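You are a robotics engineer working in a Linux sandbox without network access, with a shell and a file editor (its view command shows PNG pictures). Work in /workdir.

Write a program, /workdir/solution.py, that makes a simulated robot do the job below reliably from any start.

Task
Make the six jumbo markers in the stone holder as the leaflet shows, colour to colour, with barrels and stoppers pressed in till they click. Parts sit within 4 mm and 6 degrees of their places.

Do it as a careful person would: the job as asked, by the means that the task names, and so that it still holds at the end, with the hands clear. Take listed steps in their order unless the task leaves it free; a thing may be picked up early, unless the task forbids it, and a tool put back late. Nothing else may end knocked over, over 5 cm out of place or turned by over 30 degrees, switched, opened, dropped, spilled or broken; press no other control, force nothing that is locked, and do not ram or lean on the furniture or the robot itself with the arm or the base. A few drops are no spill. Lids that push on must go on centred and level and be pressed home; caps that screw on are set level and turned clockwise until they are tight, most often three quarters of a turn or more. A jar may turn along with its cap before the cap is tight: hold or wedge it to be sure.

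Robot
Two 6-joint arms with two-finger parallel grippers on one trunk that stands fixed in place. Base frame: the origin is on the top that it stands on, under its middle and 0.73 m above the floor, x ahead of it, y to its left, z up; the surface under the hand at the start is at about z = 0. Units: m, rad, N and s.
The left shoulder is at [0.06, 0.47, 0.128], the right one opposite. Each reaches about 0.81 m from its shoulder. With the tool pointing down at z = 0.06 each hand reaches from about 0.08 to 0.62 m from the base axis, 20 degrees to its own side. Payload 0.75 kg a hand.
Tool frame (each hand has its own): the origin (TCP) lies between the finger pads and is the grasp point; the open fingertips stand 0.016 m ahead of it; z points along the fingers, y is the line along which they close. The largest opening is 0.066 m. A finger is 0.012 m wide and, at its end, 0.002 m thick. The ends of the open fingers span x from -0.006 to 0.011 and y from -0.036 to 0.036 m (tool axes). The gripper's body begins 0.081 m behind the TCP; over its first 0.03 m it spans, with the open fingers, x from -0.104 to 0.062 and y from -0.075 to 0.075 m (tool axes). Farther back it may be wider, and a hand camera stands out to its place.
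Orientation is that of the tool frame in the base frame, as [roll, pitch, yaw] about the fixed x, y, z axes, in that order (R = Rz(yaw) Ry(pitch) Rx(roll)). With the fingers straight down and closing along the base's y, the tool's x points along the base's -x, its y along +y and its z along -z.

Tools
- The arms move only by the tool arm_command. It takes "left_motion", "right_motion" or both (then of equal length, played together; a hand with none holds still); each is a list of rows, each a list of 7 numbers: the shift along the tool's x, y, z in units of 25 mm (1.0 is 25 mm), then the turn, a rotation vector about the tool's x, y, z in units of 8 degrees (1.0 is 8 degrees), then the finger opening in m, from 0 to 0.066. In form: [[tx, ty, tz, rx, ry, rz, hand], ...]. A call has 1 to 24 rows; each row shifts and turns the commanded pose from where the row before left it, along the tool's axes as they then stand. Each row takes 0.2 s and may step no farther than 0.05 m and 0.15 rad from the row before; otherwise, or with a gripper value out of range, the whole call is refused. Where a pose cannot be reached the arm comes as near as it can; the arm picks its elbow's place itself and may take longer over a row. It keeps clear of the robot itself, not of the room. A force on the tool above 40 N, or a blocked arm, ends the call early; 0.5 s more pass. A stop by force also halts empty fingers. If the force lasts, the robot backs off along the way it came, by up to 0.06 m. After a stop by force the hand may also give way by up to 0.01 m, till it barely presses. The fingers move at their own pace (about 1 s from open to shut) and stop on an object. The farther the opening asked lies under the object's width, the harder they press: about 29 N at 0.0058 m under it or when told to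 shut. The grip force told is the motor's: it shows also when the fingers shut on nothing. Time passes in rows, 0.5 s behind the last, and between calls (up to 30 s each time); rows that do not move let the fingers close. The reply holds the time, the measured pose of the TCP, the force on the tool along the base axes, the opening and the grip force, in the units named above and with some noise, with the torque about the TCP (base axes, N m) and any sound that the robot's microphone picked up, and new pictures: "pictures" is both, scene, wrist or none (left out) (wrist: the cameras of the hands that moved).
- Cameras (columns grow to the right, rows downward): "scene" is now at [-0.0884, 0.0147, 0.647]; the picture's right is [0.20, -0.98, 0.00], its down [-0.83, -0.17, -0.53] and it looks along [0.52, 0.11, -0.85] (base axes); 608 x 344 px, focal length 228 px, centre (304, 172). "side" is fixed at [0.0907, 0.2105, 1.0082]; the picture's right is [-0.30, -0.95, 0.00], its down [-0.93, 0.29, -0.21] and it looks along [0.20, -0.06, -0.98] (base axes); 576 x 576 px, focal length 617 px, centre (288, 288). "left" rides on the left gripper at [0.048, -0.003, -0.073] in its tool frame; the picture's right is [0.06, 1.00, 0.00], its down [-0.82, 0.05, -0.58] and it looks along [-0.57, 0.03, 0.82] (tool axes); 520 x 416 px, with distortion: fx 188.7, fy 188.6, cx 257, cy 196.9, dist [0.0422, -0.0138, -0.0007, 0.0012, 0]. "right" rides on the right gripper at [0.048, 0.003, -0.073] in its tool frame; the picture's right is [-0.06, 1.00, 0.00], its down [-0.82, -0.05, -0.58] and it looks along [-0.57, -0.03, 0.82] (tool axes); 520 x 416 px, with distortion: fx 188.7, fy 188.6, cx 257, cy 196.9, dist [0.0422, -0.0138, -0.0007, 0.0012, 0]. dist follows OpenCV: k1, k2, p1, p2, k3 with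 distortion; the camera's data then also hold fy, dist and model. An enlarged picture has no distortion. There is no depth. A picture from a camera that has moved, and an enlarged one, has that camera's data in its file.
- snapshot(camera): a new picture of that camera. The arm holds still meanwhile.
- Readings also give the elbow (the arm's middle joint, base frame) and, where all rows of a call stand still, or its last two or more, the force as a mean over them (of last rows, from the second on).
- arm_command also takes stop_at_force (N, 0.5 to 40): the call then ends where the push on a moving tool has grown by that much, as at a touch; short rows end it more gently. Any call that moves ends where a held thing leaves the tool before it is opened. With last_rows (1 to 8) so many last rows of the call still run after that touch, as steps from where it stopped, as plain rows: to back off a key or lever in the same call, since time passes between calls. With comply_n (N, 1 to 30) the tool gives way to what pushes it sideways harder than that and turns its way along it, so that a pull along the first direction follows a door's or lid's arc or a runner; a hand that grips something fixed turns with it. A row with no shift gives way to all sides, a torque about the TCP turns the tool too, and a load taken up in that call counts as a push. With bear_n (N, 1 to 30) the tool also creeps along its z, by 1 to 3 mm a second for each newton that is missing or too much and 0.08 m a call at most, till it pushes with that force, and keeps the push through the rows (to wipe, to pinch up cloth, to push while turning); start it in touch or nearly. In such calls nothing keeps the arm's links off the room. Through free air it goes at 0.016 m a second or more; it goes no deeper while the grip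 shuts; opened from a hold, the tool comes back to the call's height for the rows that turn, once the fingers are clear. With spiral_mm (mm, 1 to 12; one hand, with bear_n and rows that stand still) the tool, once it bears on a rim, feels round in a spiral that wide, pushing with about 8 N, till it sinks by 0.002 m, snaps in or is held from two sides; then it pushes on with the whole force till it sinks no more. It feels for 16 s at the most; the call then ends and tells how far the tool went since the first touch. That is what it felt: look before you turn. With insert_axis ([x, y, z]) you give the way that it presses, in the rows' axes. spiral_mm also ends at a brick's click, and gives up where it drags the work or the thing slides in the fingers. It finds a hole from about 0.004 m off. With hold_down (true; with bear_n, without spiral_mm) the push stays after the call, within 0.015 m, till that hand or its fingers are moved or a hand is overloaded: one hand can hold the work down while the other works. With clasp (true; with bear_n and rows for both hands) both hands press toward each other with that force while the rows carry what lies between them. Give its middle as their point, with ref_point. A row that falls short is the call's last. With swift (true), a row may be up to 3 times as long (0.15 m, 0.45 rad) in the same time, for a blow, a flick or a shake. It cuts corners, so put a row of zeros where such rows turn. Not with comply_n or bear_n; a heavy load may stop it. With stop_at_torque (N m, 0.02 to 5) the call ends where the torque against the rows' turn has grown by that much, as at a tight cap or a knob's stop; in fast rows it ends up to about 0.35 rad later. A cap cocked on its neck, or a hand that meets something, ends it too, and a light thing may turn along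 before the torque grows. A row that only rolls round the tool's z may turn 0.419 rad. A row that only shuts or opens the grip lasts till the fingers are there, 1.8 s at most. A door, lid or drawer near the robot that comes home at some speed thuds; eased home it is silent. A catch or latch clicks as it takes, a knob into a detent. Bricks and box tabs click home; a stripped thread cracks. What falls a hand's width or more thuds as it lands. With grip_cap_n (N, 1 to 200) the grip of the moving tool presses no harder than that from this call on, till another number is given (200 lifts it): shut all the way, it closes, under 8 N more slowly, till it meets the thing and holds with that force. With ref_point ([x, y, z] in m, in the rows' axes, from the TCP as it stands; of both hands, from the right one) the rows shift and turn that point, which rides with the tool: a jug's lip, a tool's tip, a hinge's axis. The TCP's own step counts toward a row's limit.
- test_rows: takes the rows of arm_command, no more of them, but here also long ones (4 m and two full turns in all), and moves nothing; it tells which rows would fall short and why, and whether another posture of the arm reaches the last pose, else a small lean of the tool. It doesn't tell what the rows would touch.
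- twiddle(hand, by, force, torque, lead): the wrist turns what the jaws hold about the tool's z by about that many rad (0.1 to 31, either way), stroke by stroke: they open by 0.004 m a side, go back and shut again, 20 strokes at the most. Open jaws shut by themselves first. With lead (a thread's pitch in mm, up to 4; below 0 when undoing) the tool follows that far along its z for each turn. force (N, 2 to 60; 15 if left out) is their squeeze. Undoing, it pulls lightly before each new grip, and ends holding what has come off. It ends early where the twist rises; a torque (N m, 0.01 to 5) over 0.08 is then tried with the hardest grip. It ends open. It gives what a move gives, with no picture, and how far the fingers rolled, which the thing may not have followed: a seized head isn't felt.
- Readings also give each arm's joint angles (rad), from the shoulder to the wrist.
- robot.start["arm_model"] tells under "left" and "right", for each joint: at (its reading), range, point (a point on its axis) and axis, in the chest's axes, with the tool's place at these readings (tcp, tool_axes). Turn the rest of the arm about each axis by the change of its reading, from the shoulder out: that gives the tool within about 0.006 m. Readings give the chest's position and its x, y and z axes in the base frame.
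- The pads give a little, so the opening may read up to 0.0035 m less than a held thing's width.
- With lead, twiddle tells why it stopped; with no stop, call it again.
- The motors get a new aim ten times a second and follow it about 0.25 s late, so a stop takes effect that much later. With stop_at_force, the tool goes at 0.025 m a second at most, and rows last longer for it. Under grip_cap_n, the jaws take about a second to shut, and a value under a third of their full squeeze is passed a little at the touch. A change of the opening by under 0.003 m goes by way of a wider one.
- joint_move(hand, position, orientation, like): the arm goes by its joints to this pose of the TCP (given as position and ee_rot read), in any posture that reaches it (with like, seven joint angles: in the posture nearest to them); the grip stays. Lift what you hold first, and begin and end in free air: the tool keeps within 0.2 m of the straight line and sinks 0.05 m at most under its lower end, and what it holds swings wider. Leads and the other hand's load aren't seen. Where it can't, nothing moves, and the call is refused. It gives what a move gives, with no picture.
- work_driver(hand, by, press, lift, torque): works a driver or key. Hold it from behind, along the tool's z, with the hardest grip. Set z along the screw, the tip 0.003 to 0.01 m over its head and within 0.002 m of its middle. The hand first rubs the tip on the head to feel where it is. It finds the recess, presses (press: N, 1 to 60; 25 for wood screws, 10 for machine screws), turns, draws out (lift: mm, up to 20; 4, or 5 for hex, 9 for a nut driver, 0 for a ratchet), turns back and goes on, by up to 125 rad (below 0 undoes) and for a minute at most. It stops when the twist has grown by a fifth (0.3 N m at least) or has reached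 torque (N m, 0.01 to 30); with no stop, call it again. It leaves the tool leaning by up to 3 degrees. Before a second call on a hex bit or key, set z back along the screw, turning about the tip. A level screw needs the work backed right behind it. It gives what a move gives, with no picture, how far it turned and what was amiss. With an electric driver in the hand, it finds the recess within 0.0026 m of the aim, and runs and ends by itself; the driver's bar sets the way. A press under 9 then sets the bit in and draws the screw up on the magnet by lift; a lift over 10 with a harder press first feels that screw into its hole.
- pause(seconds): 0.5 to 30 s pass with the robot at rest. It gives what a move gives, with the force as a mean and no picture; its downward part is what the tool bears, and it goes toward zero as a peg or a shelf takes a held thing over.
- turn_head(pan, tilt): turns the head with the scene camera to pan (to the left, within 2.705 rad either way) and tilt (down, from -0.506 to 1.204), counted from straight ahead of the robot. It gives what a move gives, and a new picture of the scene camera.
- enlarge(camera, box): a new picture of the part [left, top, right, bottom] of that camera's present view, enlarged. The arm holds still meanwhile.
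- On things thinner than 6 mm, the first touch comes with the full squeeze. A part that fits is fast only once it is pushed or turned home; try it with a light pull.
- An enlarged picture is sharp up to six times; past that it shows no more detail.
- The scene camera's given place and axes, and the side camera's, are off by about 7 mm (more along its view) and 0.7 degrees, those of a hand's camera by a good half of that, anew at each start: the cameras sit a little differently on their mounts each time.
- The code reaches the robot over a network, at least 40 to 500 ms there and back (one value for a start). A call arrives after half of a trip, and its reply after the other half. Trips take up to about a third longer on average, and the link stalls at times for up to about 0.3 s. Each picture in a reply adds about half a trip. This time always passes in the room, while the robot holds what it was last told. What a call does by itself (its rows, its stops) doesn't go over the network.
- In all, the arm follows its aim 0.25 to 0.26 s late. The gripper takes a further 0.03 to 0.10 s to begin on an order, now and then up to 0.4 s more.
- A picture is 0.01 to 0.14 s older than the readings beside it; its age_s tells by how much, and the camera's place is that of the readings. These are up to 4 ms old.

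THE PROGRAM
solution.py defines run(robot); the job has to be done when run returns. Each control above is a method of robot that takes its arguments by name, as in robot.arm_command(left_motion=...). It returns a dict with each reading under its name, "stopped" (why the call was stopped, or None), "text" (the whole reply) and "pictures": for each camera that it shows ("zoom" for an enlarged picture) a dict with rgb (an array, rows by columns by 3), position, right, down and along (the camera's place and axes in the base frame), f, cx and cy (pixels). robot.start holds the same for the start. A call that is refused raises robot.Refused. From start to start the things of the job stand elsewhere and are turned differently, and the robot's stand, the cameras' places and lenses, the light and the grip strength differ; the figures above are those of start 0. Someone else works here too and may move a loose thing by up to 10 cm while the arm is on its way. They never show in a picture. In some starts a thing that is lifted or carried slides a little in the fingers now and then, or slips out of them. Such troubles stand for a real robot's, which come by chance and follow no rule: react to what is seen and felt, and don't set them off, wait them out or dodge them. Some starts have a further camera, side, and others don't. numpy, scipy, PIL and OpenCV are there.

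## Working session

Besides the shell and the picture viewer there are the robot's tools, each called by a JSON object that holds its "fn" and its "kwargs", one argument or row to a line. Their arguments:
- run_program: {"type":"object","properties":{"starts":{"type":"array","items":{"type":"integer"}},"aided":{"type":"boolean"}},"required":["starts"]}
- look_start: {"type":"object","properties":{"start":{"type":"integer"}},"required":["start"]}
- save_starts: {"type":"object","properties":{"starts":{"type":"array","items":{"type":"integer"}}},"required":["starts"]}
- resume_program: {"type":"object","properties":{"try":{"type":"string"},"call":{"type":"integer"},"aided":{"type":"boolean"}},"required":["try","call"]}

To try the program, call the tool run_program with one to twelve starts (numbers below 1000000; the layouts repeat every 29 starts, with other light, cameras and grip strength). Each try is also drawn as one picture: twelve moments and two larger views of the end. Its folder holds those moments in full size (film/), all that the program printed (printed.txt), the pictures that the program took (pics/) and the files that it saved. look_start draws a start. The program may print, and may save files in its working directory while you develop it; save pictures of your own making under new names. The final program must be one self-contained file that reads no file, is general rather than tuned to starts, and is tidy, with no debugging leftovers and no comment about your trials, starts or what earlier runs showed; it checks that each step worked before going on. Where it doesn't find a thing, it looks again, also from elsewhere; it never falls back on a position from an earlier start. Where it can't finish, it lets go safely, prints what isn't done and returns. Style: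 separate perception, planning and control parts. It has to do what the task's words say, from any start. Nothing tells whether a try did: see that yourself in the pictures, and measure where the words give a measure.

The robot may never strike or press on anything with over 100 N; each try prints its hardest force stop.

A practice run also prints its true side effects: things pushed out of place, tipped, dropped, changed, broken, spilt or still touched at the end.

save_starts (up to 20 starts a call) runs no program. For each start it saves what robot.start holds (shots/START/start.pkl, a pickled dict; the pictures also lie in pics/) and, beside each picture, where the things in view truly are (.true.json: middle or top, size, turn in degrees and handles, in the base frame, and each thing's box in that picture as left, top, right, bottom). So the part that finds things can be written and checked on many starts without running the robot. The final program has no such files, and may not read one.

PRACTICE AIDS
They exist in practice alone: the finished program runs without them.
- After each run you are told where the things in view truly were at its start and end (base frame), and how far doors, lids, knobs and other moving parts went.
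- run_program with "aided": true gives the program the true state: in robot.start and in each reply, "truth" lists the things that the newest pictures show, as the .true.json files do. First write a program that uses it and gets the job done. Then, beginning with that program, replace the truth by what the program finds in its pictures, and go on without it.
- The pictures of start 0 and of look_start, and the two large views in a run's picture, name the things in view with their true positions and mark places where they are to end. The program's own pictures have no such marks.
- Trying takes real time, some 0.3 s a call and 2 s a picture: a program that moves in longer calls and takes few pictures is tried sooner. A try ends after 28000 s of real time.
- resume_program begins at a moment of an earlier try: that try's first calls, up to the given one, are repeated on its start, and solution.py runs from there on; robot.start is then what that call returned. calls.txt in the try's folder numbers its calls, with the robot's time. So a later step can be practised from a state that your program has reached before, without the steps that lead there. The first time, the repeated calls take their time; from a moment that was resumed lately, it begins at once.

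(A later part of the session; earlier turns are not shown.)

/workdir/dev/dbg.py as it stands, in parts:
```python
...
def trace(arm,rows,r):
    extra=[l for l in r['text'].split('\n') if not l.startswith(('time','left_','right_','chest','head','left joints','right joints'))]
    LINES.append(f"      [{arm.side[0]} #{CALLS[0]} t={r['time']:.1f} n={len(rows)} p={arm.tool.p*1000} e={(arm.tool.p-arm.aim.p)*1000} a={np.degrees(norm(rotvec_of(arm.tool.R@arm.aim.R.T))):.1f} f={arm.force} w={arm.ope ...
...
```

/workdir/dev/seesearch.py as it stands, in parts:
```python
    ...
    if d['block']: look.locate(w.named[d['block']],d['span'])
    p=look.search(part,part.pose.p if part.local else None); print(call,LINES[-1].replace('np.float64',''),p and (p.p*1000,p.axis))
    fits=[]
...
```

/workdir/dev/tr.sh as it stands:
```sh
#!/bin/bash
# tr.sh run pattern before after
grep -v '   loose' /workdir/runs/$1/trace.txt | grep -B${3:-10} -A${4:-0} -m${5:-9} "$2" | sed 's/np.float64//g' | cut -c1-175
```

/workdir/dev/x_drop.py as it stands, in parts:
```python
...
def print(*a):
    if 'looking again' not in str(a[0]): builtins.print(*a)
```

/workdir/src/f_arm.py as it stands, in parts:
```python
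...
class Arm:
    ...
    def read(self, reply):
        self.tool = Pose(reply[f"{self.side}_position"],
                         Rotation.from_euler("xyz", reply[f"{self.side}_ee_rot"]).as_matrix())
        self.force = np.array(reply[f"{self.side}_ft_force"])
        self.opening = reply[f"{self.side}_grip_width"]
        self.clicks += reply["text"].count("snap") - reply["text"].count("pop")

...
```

```bash
cd /workdir; for r in 1058 1074 1075; do echo == $r; dev/tr.sh 022_start$r "REPLAN put" 7 1 | grep -v '^      \[' | cut -c1-150; done; echo; dev/tr.sh 022_start1058 "REPLAN take" 5 1 | grep -v '^      \[' | cut -c1-150
```

```text
== 1058
  depth 0.4 push 5.3 tip [ 0.99 -2.05 -0.47] top [ 1.1  -1.89 -0.47]
  depth 0.6 push 8.7 tip [ 0.89 -2.04 -0.67] top [ 0.99 -1.88 -0.67]
REPLAN put
PUT blue stopper left 2.1 final
== 1074
  depth 0.3 push 7.5 tip [ 0.31  2.25 -0.25] top [ 0.15  1.92 -0.25]
REPLAN put
PUT red stopper right 1.6 final
== 1075
  depth 7.6 push 23.2 tip [-0.26 -1.11 -7.62] top [-0.4  -0.95 -7.62]
REPLAN put
PUT red stopper left 0.0 final
--
  depth 7.6 push 24.4 tip [ 0.1  -1.52 -7.54] top [-0.1  -1.07 -7.55]
REPLAN put
PUT red stopper left 0.3 final

  LOOK #656 right span 0.016
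  found orange stopper 0.81 [0.81, 0.81, 0.8, 0.8, 0.65, 0.29]
REPLAN take
TAKE orange stopper right 3.7 [ 0.35 -0.24  0.01] [0.17 0.99 0.01]
--
  LOOK #661 right span 0.006
    locate core rack 0 0.0 [0. 0. 0.] [0. 0. 0.] 1
    measure orange stopper 84 0.91 [0.65 0.42 1.89] [ 0.15  0.99 -0.06]
  eased [0. 1.] -8.198144423397029 -10.060321850163785
REPLAN take
TAKE orange stopper right 3.3 [ 0.35 -0.24  0.01] [ 0.15  0.99 -0.06]
```

```bash
cd /workdir; awk '/^PUT red stopper/{f=1} f{print} /SEATED red stopper/{exit}' runs/022_start1058/trace.txt | grep -v '   loose' | cut -c1-170 | tail -48
```

```text
      [r #628 t=786.5 n=1 p=[250.7 110.  157.5] e=[ 1.53 -0.1  -6.24] a=0.9 f=[1.9 6.  2.3] w=17.4]  
  depth 3.6 push 0.3 tip [-0.89 -0.43 -3.61] top [-1.07 -0.9  -3.63]
      [r #629 t=787.5 n=1 p=[250.7 110.  155.9] e=[ 1.08 -0.41 -4.85] a=0.7 f=[2.  5.7 1.9] w=17.4]  
  depth 5.2 push -0.1 tip [-0.87 -0.33 -5.19] top [-1.06 -0.89 -5.2 ]
      [r #630 t=788.4 n=1 p=[250.8 110.2 155.8] e=[ 0.72 -0.51 -1.95] a=0.7 f=[0.2 1.3 1.9] w=17.4]  
  depth 5.3 push -0.1 tip [-0.74 -0.11 -5.28] top [-0.97 -0.68 -5.3 ]
      [r #631 t=789.4 n=1 p=[251.1 111.  155.7] e=[0.63 0.11 0.95] a=0.6 f=[0.2 1.5 2.8] w=17.4]  
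  depth 5.4 push 0.8 tip [-0.41  0.83 -5.34] top [-0.66  0.14 -5.36]
      [r #632 t=790.3 n=1 p=[251.4 111.6 155.4] e=[0.7  0.98 3.65] a=0.6 f=[0.5 2.4 3.6] w=17.4]  
  depth 5.6 push 1.6 tip [-0.08  1.61 -5.6 ] top [-0.37  0.77 -5.62]
      [r #633 t=791.3 n=1 p=[251.7 113.2 154.9] e=[0.92 3.21 6.15] a=1.0 f=[1.  6.5 7.5] w=17.4]  
  depth 6.1 push 5.5 tip [ 0.24  3.48 -6.02] top [-0.06  2.41 -6.06]
      [r #634 t=792.4 n=1 p=[250.5 109.8 153. ] e=[-0.13  2.5   6.98] a=1.3 f=[0. 0. 7.] w=17.6]  
  depth 8.1 push 5.0 tip [-1.15 -0.34 -8.04] top [-1.26 -1.06 -8.07]
      [r #635 t=793.4 n=1 p=[250.5 109.  153.4] e=[-1.21  1.03 10.27] a=1.4 f=[-2.6 -5.8  5.2] w=17.6]  
  depth 7.7 push 3.2 tip [-1.16 -1.41 -7.71] top [-1.26 -1.91 -7.73]
      [r #636 t=794.3 n=1 p=[250.9 110.6 153.3] e=[-1.91  1.1  13.15] a=1.6 f=[-3.8 -5.5  7.5] w=17.6]  
  depth 7.8 push 5.5 tip [-0.63  0.21 -7.8 ] top [-0.89 -0.29 -7.81]
      [r #637 t=795.2 n=1 p=[251.3 111.6 153.1] e=[-2.09  2.03 15.92] a=2.0 f=[-2.5 -5.9  9. ] w=17.6]  
  depth 8.0 push 7.0 tip [-0.35  1.29 -7.99] top [-0.5   0.72 -8.  ]
      [r #638 t=796.2 n=1 p=[251.4 111.7 153.1] e=[-2.3   3.03 18.87] a=2.4 f=[-2.  -4.8 10.4] w=17.6]  
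  depth 8.0 push 8.4 tip [-0.25  1.39 -7.99] top [-0.4   0.82 -8.  ]
      [r #639 t=797.1 n=1 p=[252.  112.4 153.1] e=[-1.9   4.74 21.81] a=2.5 f=[-2.7 -3.7 10.9] w=17.6]  
  depth 8.0 push 8.9 tip [ 0.31  2.04 -8.  ] top [ 0.24  1.5  -8.02]
      [r #640 t=798.1 n=1 p=[252.2 112.6 153.1] e=[-1.52  6.55 24.76] a=2.7 f=[-0.3  3.5 14.7] w=17.6]  
  depth 8.0 push 12.7 tip [ 0.65  2.24 -7.99] top [ 0.47  1.7  -8.01]
      [r #641 t=799.0 n=1 p=[251.9 111.9 152.9] e=[-1.34  7.65 27.5 ] a=3.4 f=[ 1.4  5.6 16.4] w=17.6]  
  depth 8.2 push 14.4 tip [ 0.38  1.69 -8.16] top [ 0.14  1.03 -8.17]
      [r #642 t=800.0 n=1 p=[251.8 111.4 152.9] e=[-1.06  8.49 30.36] a=3.8 f=[ 0.   2.2 16.2] w=17.6]  
  depth 8.2 push 14.2 tip [ 0.21  1.15 -8.17] top [ 0.03  0.52 -8.19]
      [r #643 t=800.9 n=1 p=[251.8 111.3 152.9] e=[-0.9   9.27 33.24] a=4.3 f=[ 1.6  4.7 19.1] w=17.6]  
  depth 8.2 push 17.1 tip [ 0.24  1.04 -8.17] top [ 0.04  0.42 -8.19]
      [r #644 t=801.9 n=1 p=[251.8 110.9 152.4] e=[-0.71  9.68 35.61] a=4.6 f=[ 0.2  4.1 19.2] w=17.7]  
  depth 8.7 push 17.2 tip [ 0.28  0.59 -8.68] top [ 0.04  0.01 -8.7 ]
      [r #645 t=802.8 n=1 p=[252.1 110.7 152.2] e=[-0.14  9.84 38.31] a=5.0 f=[ 1.3  4.  23.6] w=17.7]  
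  depth 8.9 push 21.6 tip [ 0.5   0.4  -8.88] top [ 0.31 -0.18 -8.9 ]
      [r #646 t=803.7 n=1 p=[252.2 110.6 152.1] e=[ 0.49  9.93 41.1 ] a=5.4 f=[-0.7 -0.2 22.8] w=17.7]  
  depth 9.0 push 20.8 tip [ 0.66  0.29 -8.98] top [ 0.43 -0.28 -9.  ]
      [r #647 t=804.7 n=1 p=[252.  109.9 152. ] e=[ 0.96  9.34 43.89] a=5.4 f=[-2.5 -5.8 19.5] w=17.7]  heard: snap
  depth 9.1 push 17.5 tip [ 0.36 -0.57 -9.13] top [ 0.22 -1.01 -9.14]
      [r #648 t=807.6 n=11 p=[251.9 112.4 151.8] e=[1.2  1.78 3.45] a=0.5 f=[1.2 6.  7.8] w=17.7]  
      [r #649 t=808.8 n=1 p=[251.9 111.9 150.9] e=[1.2  1.28 2.55] a=0.7 f=[1.5 1.5 2.2] w=33.6]  
      [r #650 t=809.7 n=1 p=[251.8 111.1 175.9] e=[  1.1    0.48 -16.45] a=1.7 f=[ 0.3 -1.1 -2.4] w=33.6]  
  LOOK #651 right span 0.006
    locate holder 434 0.93 [ 0.26 -0.99  0.31] [ 0.14  0.03 -0.01] 1
  offset right [  1.19 -11.86   5.25] [-1.41 -1.58  3.01]
    measure red stopper 39 0.8 [ 1.85  1.32 -0.42] [ 0.01 -0.    1.  ]
  SEATED red stopper [-106.22   -1.93  152.69] [-0.01 -0.01  1.  ]
```

```bash
cd /workdir; awk '/^PUT red stopper/{f=1} f{print} /SEATED red stopper/{exit}' runs/022_start1075/trace.txt | grep -E 'depth|PUT|held|heard|measure|lowered|REPLAN' | sed 's/np.float64//g' | cut -c1-150 | awk 'NR<200' | awk '!/depth/ || NR%2==0' | head -90
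```

```text
PUT red stopper left 0.0 final
    held kept red stopper 52 0.91 [-0.72  0.05  4.82] 28.61 [ 9.33 -0.29 23.25]
    held kept red stopper 46 0.84 [-0.51  0.2   4.32] 27.27 [ 9.11 -0.18 22.98]
    held moved red stopper 48 0.86 [-0.46  0.21  4.15] 27.66 [ 9.29 -0.26 22.74]
    measure red barrel 120 0.91 [ 0.58  2.3  -0.07] [0.01 0.01 1.  ]
  lowered 0 [ 0.54 -0.24  0.36]
    held kept red stopper 27 0.73 [-0.51  0.2   4.32] 27.27 [ 9.11 -0.18 22.98]
    measure red barrel 108 0.84 [ 0.12 -0.37 -0.04] [0.01 0.01 1.  ]
  lowered 0 [-0.63 -0.12 -0.97]
  depth -2.5 push 1.4 tip [0.65 0.14 2.47] top [0.58 0.1  2.47]
  depth 3.6 push 0.8 tip [ 0.4   0.12 -3.63] top [ 0.37  0.1  -3.63]
  depth 6.8 push 3.5 tip [ 0.94 -1.23 -6.83] top [ 0.88 -1.13 -6.83]
  depth 7.5 push 10.3 tip [ 0.15 -2.85 -7.42] top [ 0.08 -2.58 -7.43]
  depth 7.4 push 17.0 tip [-0.36 -2.02 -7.42] top [-0.5  -1.77 -7.42]
  depth 7.6 push 20.4 tip [-0.36 -1.11 -7.62] top [-0.5  -0.95 -7.62]
REPLAN put
PUT red stopper left 0.0 final
    held kept red stopper 50 0.93 [-0.42  0.15  4.05] 28.08 [ 9.46 -0.35 22.57]
    held kept red stopper 45 0.8 [-0.42  0.15  4.09] 27.7 [ 9.33 -0.29 22.68]
    held moved red stopper 45 0.8 [-0.43  0.15  4.1 ] 27.71 [ 9.34 -0.29 22.68]
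    measure red barrel 135 0.99 [-0.77  0.45 -0.05] [0.   0.01 1.  ]
  lowered 0 [-0.16  0.38  0.  ]
    held kept red stopper 33 0.75 [-0.42  0.15  4.09] 27.7 [ 9.34 -0.29 22.68]
    measure red barrel 123 0.94 [ 0.06 -0.65 -0.12] [0.   0.01 1.  ]
  lowered 0 [-0.31 -0.51  0.04]
  depth -1.5 push 0.5 tip [0.31 0.53 1.46] top [0.19 0.78 1.45]
  depth 4.4 push 0.5 tip [-0.03 -0.51 -4.44] top [-0.2  -0.22 -4.45]
  depth 7.0 push 5.8 tip [ 0.45 -1.76 -6.93] top [ 0.22 -1.28 -6.94]
  depth 7.3 push 10.6 tip [-0.07 -2.45 -7.23] top [-0.29 -1.89 -7.24]
  depth 7.5 push 17.9 tip [ 0.16 -1.88 -7.43] top [-0.   -1.38 -7.45]
  depth 7.6 push 24.4 tip [ 0.1  -1.52 -7.54] top [-0.1  -1.07 -7.55]
REPLAN put
PUT red stopper left 0.3 final
    held kept red stopper 52 0.95 [-0.76  0.19  5.1 ] 28.13 [ 9.14  0.02 23.62]
    held kept red stopper 53 0.96 [-0.77  0.11  5.1 ] 28.22 [ 9.16  0.03 23.6 ]
    measure red barrel 135 0.98 [-0.05 -0.28 -0.04] [-0. -0.  1.]
  lowered 0 [-0.24  0.38 -0.85]
    held kept red stopper 45 0.96 [-0.77  0.1   5.1 ] 28.22 [ 9.16  0.03 23.6 ]
    measure red barrel 129 0.98 [0.24 0.21 0.07] [-0.  0.  1.]
  lowered 0 [ 0.15 -0.52 -0.97]
  depth -2.5 push -1.1 tip [-0.16  0.52  2.47] top [-0.26  0.53  2.47]
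  depth 4.2 push -0.4 tip [ 0.14 -0.48 -4.23] top [ 0.04 -0.47 -4.23]
  depth 7.4 push 3.8 tip [ 0.68 -0.43 -7.42] top [ 0.47 -0.31 -7.42]
      [l #692 t=728.6 n=1 p=[189.4 161.1 160.3] e=[ 1.14 -0.42 11.55] a=2.2 f=[-0.7  1.3 12.6] w=17.3]  heard: snap
      [l #693 t=729.5 n=2 p=[189.3 161.5 160.5] e=[-0.33  1.04  4.81] a=1.2 f=[-0.5  1.3  7.2] w=17.3]  heard: pop
      [l #694 t=730.3 n=1 p=[189.7 161.1 160.4] e=[ 0.48 -0.52  7.71] a=1.4 f=[ 0.2 -2.6  9.1] w=17.3]  heard: snap
    measure red stopper 45 0.98 [ 0.7  -2.49 -0.  ] [ 0.   -0.02  1.  ]
```

```bash
cd /workdir; cat > dev/corner.py <<'EOF'
import sys,re,glob,numpy as np
rows=[]
for f in sorted(sum([glob.glob(f'/workdir/runs/{r}_*/trace.txt') for r in sys.argv[1:]],[])):
    cur=None
    def flush():
        if cur and cur.get('n') and cur['d']>4: rows.append(cur)
    for l in open(f):
        if l.startswith(('PUT','TAKE')):
            flush(); cur=dict(run=f.split('/')[3],name=l.split()[1],p=0,s='',n=0,d=0) if l.startswith('PUT') and 'stopper' in l and 'final' in l else None
        if cur is None: continue
        v=l.replace('[',' ').replace(']',' ').split()
        if 'held kept' in l and not cur['n']:
            x,y,z,s=map(float,v[6:10]); s=np.radians(s)
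            cur['corner']=(abs(4.8*np.sin(s))-x*np.sin(s))+(16-z)*np.cos(s); cur['slant']=np.degrees(s); cur['pinch']=-x*np.sin(s)+(12-z)*np.cos(s); cur['side']=-x*np.cos(s)-(12-z)*np.sin(s)
        if l.startswith('  depth'): cur['n']+=1; cur['p']=max(cur['p'],float(v[3])); cur['d']=float(v[1])
        if 'snap' in l: cur['s']+='s'
        if 'pop' in l: cur['s']+='P'
    flush()
rows.sort(key=lambda r:r['corner'])
print(len(rows))
for a in np.arange(7,15,0.75):
    R=[r for r in rows if a<=r['corner']<a+0.75]
    if R: print(f"{a:.2f} n={len(R)} push med {np.median([r['p'] for r in R]):.1f} >13: {sum(r['p']>13 for r in R)} pops {sum('P' in r['s'] for r in R)} nosnap {sum(not r['s'] for r in R)}")
for r in rows:
    if r['p']>13 or r['s']!='s': print(r['run'],r['name'],f"corner {r['corner']:.1f} pinch {r['pinch']:.1f} side {r['side']:.1f} slant {r['slant']:.0f} push {r['p']} d {r['d']} {r['s']}")
print('pinch',np.percentile([r['pinch'] for r in rows],[0,5,25,50,75,95,100]).round(1),'side',np.percentile([r['side'] for r in rows],[0,5,25,50,75,95,100]).round(1))
EOF
python3 dev/corner.py 018 019 022
```

```text
173
7.00 n=3 push med 4.0 >13: 0 pops 0 nosnap 0
7.75 n=2 push med 5.2 >13: 0 pops 0 nosnap 0
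8.50 n=9 push med 3.9 >13: 0 pops 0 nosnap 0
9.25 n=20 push med 5.2 >13: 0 pops 0 nosnap 0
10.00 n=24 push med 3.9 >13: 0 pops 0 nosnap 0
10.75 n=41 push med 4.3 >13: 1 pops 0 nosnap 0
11.50 n=27 push med 5.6 >13: 0 pops 2 nosnap 0
12.25 n=24 push med 8.1 >13: 6 pops 4 nosnap 2
13.00 n=8 push med 10.7 >13: 4 pops 0 nosnap 0
13.75 n=6 push med 16.5 >13: 3 pops 0 nosnap 2
14.50 n=2 push med 12.6 >13: 1 pops 0 nosnap 0
018_start1032 green corner 10.8 pinch 4.6 side 4.5 slant 56 push 14.3 d 10.2 s
019_start1038 blue corner 11.5 pinch 6.1 side -0.8 slant 21 push 12.2 d 9.5 sPs
022_start1075 red corner 12.2 pinch 6.4 side -2.6 slant 28 push 9.8 d 7.9 sPs
019_start1037 green corner 12.5 pinch 6.7 side -1.4 slant 28 push 15.8 d 7.6 sPsPsPsP
019_start1035 blue corner 12.5 pinch 6.7 side -1.7 slant 29 push 10.9 d 8.8 sPsPs
022_start1075 purple corner 12.6 pinch 6.4 side -2.4 slant 60 push 19.0 d 8.8 s
019_start1037 green corner 12.6 pinch 6.7 side -1.7 slant 30 push 17.9 d 8.5 s
022_start1068 purple corner 12.6 pinch 6.6 side -2.3 slant 37 push 13.0 d 8.7 sPsPs
019_start1039 blue corner 12.7 pinch 6.4 side -2.2 slant 48 push 4.4 d 8.0 sPsPs
019_start1040 orange corner 12.8 pinch 7.0 side -0.7 slant 27 push 13.4 d 8.4 s
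022_start1075 red corner 12.8 pinch 7.1 side -3.1 slant 27 push 23.2 d 7.6 
022_start1075 red corner 13.0 pinch 7.2 side -3.3 slant 28 push 24.4 d 7.6 
018_start1034 green corner 13.2 pinch 7.1 side -0.5 slant 36 push 15.0 d 8.8 s
019_start1057 orange corner 13.2 pinch 8.4 side 0.2 slant 11 push 13.3 d 6.2 s
022_start1058 green corner 13.3 pinch 7.8 side -0.8 slant 21 push 17.0 d 8.5 s
018_start1033 red corner 13.3 pinch 7.1 side -1.7 slant 43 push 19.1 d 8.9 s
022_start1058 red corner 14.0 pinch 7.9 side 0.1 slant 37 push 21.6 d 9.1 s
019_start1043 blue corner 14.2 pinch 8.5 side 0.1 slant 27 push 22.9 d 5.9 
019_start1043 blue corner 14.3 pinch 8.5 side -0.1 slant 28 push 22.6 d 5.8 
019_start1040 green corner 14.7 pinch 8.5 side 1.5 slant 58 push 21.6 d 10.7 s
022_start1055 red corner 15.8 pinch 9.7 side 1.5 slant 37 push 16.3 d 8.5 s
pinch [-1.   2.4  4.5  5.3  6.4  7.9  9.7] side [-3.3 -2.3 -0.9  0.4  2.   3.7  5.2]
```

```bash
cd /workdir; cat > dev/slides.py <<'EOF'
import sys,re,glob,numpy as np
n=0; sh={}
for f in sorted(sum([glob.glob(f'/workdir/runs/{r}_*/trace.txt') for r in sys.argv[1:]],[])):
    last=None; L=open(f).read().split('\n')
    for i,l in enumerate(L):
        v=l.replace('[',' ').replace(']',' ').split()
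        if l.startswith('  took'):
            k=4 if 'ink' in l else 3; last=np.array(list(map(float,v[k:k+4]))); first=True; n+=1
        elif 'held kept' in l and last is not None:
            k=7 if 'ink' in l else 6; now=np.array(list(map(float,v[k:k+4]))); share=float(v[k-1]); cnt=int(v[k-2])
            if 'held moved' in L[i+1]:
                w=L[i+1].replace('[',' ').replace(']',' ').split()
                if int(w[k-2])>cnt+4: now=np.array(list(map(float,w[k:k+4])))
            def pin(a): s=np.radians(a[3]); return -a[0]*np.sin(s)+(12-a[2])*np.cos(s)
            if abs(pin(now)-pin(last))>(4.5 if first else 2.5) or abs(now[3]-last[3])>6: print(f.split('/')[3],' '.join(v[2:k-2]),'first' if first else 'later',f'pinch {pin(last):.1f}->{pin(now):.1f} slant {last[3]:.0f}->{now[3]:.0f}')
            last=now; first=False
        if l.startswith('  block') and (i+1>=len(L) or L[i+1][:14]!=l[:14]): sh.setdefault(v[1],[]).append(float(v[-2]))
print(n,'carries')
for k,v in sh.items(): print(k,len(v),np.percentile(v,[0,2,10,50]).round(2))
EOF
python3 dev/slides.py 018 019 022
```

```text
018_start1032 green stopper first pinch 6.0->4.5 slant 49->56
019_start1035 green barrel first pinch 16.5->10.6 slant 18->18
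019_start1035 red stopper first pinch 7.3->6.5 slant 50->59
019_start1035 red stopper later pinch 6.5->7.3 slant 59->50
019_start1043 blue stopper later pinch 12.0->6.8 slant 26->28
019_start1057 orange stopper later pinch 5.9->8.4 slant 22->11
022_start1049 blue stopper first pinch 5.8->-1.5 slant 18->9
022_start1050 blue stopper first pinch 8.1->8.8 slant 61->54
022_start1068 red stopper first pinch 5.4->7.8 slant 33->40
022_start1068 orange stopper first pinch 6.8->0.3 slant 49->48
537 carries
holder 95 [0.72 0.76 0.82 0.91]
core 95 [0.79 0.81 0.9  0.94]
barrel 95 [0.85 0.86 0.87 0.97]
```

```bash
cd /workdir; awk '/^TAKE blue stopper/{f=1} f{print} /SEATED blue stopper/{exit}' runs/022_start1049/trace.txt | grep -v '   loose' | cut -c1-150 | grep -A16 -B7 took | head -40; echo; awk '/^TAKE orange stopper/{f=1} f{print} /SEATED orange stopper/{exit}' runs/022_start1068/trace.txt | grep -E 'took|held|PUT|TAKE|measure o|found' | cut -c1-150| head -24
```

```text
    locate core rack 20 0.67 [-0.68 -0.63 -2.25] [-0.42 -0.04 -0.16] 1
    measure blue stopper 61 0.95 [0.78 0.23 0.82] [-0.01 -0.    1.  ]
      [l #829 t=938.7 n=1 p=[354.8  -3.7  39.1] e=[ 3.58 -0.3   4.64] a=0.5 f=[ 0.8 -1.6  2.8] w=33.6]  
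      [l #830 t=939.5 n=1 p=[354.9  -3.6  36.4] e=[ 2.75 -0.67  4.68] a=0.4 f=[ 1.2 -1.7  3.4] w=33.6]  
      [l #831 t=940.3 n=1 p=[354.6  -3.7  34.2] e=[ 1.61 -1.14  4.48] a=0.3 f=[-0.4  0.8  1.9] w=33.6]  
  lowered 0 [ 1.26  0.5  -0.06]
      [l #832 t=941.3 n=1 p=[355.1  -4.2  33.3] e=[ 2.11 -1.64  3.58] a=0.5 f=[ 1.  -1.1  4.6] w=17.4]  
  took blue stopper [-1.06  0.99  6.22] 18.17418596715364 [-0.31 -0.   -0.95]
      [l #833 t=942.1 n=1 p=[354.   -3.2  36.8] e=[-0.57  1.9  -6.92] a=0.6 f=[-1.8  4.6 -2.3] w=17.4]  
      [l #834 t=942.9 n=1 p=[354.3  -3.5  43.1] e=[ -1.04   2.3  -12.62] a=1.2 f=[-1.2  1.3 -2.7] w=17.4]  
      [l #835 t=943.7 n=1 p=[354.3  -3.6  50.1] e=[ -1.6    2.69 -17.62] a=1.7 f=[ 1.  -0.2 -3.3] w=17.4]  
      [l #836 t=944.5 n=1 p=[354.9  -4.4  62.9] e=[ -1.56   2.31 -16.82] a=1.7 f=[ 1.  -1.2 -3.9] w=17.4]  
      [l #837 t=945.3 n=1 p=[355.1  -4.3  74.8] e=[ -1.5    2.27 -16.92] a=1.5 f=[ 0.2 -0.4 -3.9] w=17.4]  
PUT blue stopper left 0.2 final
      [l #838 t=947.0 n=5 p=[356.3  -3.4 213.5] e=[ 1.2   0.9  -4.31] a=0.3 f=[-5.4  6.7 -3.9] w=17.5]  
      [l #839 t=949.6 n=10 p=[215.6 107.9 214.3] e=[ 0.44 -0.08 -3.48] a=0.6 f=[ 3.  -6.   2.3] w=18.1]  
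  LOOK #840 left span 0.016
    held kept blue stopper 38 0.75 [-1.24 -0.46 13.73] 9.22 [ 2.13 -0.44 34.46]
    held moved blue stopper 35 0.69 [-0.79 -0.4  13.53] 6.88 [ 1.72 -0.47 34.37]
    locate holder 256 0.83 [-2.22  3.34 -0.6 ] [-0.67 -0.24  0.32] 1
  offset left [ 4.67 -5.46  0.2 ] [-4.02 -1.98 -0.86]
      [l #841 t=953.0 n=4 p=[227.4  90.9 212.8] e=[-0.91  2.4  -1.07] a=0.5 f=[-3.2  5.4 -3.2] w=18.1]  
      [l #842 t=953.8 n=1 p=[227.6  90.4 212.9] e=[-0.71  1.9   2.15] a=0.5 f=[-0.6  1.7  0.8] w=17.8]  
  LOOK #843 left span 0.006

TAKE orange stopper right 25.2 [0.28 0.05 0.01] [0.17 0.98 0.  ]
  found orange stopper 0.88 [0.88, 0.86, 0.82, 0.82, 0.79, 0.29]
    measure orange stopper 72 0.9 [ 0.25  0.29 -0.27] [0.21 0.98 0.01]
    measure orange stopper 69 0.91 [ 0.02  0.1  -0.32] [0.19 0.98 0.  ]
  took orange stopper [-7.62  0.31 15.56] 124.8265915535272 [-0.82  0.05  0.57]
PUT orange stopper right 1.2 [0.4  0.05 0.01]
    held kept orange stopper 37 0.77 [-5.76  0.09 14.13] 125.37 [11.36  0.59  1.98]
    held moved orange stopper 38 0.79 [-6.25 -0.22 14.67] 123.7 [11.22  0.52  3.03]
    held kept orange stopper 38 0.81 [-5.31 -0.13 13.64] 126.77 [11.5   0.68  1.08]
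    held moved orange stopper 35 0.73 [-9.23 -0.48 17.72] 114.19 [9.91 0.51 9.12]
TAKE orange stopper left 2.2 [0.4  0.05 0.01] [0. 1. 0.]
  found orange stopper 0.87 [0.87, 0.87, 0.87, 0.74, 0.52, 0.3]
    measure orange stopper 72 0.86 [-0.63  1.36  0.27] [ 0.01  1.   -0.01]
    measure orange stopper 87 0.87 [0.33 0.95 1.97] [0.01 1.   0.  ]
  took orange stopper [-5.23 -0.1   7.58] 48.541098793907636 [-0.75 -0.1  -0.66]
PUT orange stopper left 1.4 final
    held kept orange stopper 18 0.38 [  3.78  -0.99 -21.58] 51.97 [20.33 -0.89 -8.65]
    held moved orange stopper 54 0.72 [ 0.77  0.   10.76] 48.04 [16.37  1.1  24.78]
    held kept orange stopper 61 0.8 [ 0.62 -0.22 11.01] 48.62 [16.34  1.19 24.86]
    held moved orange stopper 62 0.82 [ 0.59 -0.29 11.07] 48.79 [16.35  1.22 24.87]
    measure orange barrel 96 1.0 [0.39 1.1  0.06] [0.   0.01 1.  ]
    held kept orange stopper 59 0.82 [ 0.62 -0.22 11.01] 48.62 [16.34  1.19 24.86]
    measure orange barrel 115 0.96 [ 0.11 -0.06  0.01] [0.   0.01 1.  ]
    measure orange stopper 49 0.92 [-0.01 -0.93  0.01] [0. 0. 1.]
```

```bash
cd /workdir; grep -h "pop" runs/01[789]_*/trace.txt runs/02*/trace.txt | sed 's/.*n=\([0-9]*\).*w=\([0-9.]*\)\]/n=\1 w=\2/' | tr '\n' ';'; echo; grep -c "in seat" runs/0{17,18,19,20,21,22}_*/trace.txt | grep -v ':0'; cat dev/x_drop.py
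```

```text
n=1 w=17.7  heard: pop;n=1 w=17.9  heard: pop;n=1 w=17.8  heard: pop;n=3 w=17.7  heard: pop;n=4 w=17.7  heard: pop;n=10 w=17.6  heard: pop;n=8 w=17.6  heard: pop;n=8 w=17.6  heard: pop;n=9 w=17.6  heard: pop;n=3 w=17.7  heard: pop;n=5 w=17.4  heard: pop;n=3 w=17.4  heard: pop;n=4 w=17.7  heard: pop;n=1 w=33.5  heard: pop;n=2 w=17.3  heard: pop;
runs/017_start1022/trace.txt:1
runs/020_start1044/trace.txt:1
runs/020_start1046/trace.txt:1
runs/021_start1046/trace.txt:1
# dev hook: let some parts fall out of the fingers while they are carried
import random
DROP=dict(todo=[],count=None,rng=None)
_take=Hand.take
def take(self,part,grip):
    DROP['count']=None
    _take(self,part,grip)
    if self.held and part.name in DROP['todo']:
        DROP['todo'].remove(part.name); DROP['count']=DROP['rng'].choice([0,1,1,2,2,3]); DROP['frac']=DROP['rng'].random()
Hand.take=take
_follow=Arm.follow
def follow(self,legs):
    for leg in legs:
        if DROP['count']==0 and self.asked_opening==0.0:
            DROP['count']=None
            n=max(2,int(DROP['frac']*len(leg.p))); _follow(self,[leg[:n]])
            note('DROPPED at',self.tool.p*1000); pass
            self.set_opening(0.03); self.set_opening(0.0)
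            raise Trouble('the held thing left the tool')
        if DROP['count']: DROP['count']-=1
        _follow(self,[leg])
Arm.follow=follow
_run2=run
def run(robot):
    r=DROP['rng']=random.Random(int(abs(robot.start['left_position'][0])*1e5+abs(robot.start['right_position'][1])*1e8))
    DROP['todo']=[f'{c} {s.name}' for s,k in ((BARREL,2),(CORE,2),(STOPPER,1)) for c in r.sample(COLOURS,k)]; DROP['count']=None
    MAXT[0]=30
    print(DROP['todo'])
    _run2(robot)
import builtins
def print(*a):
    if 'looking again' not in str(a[0]): builtins.print(*a)
```

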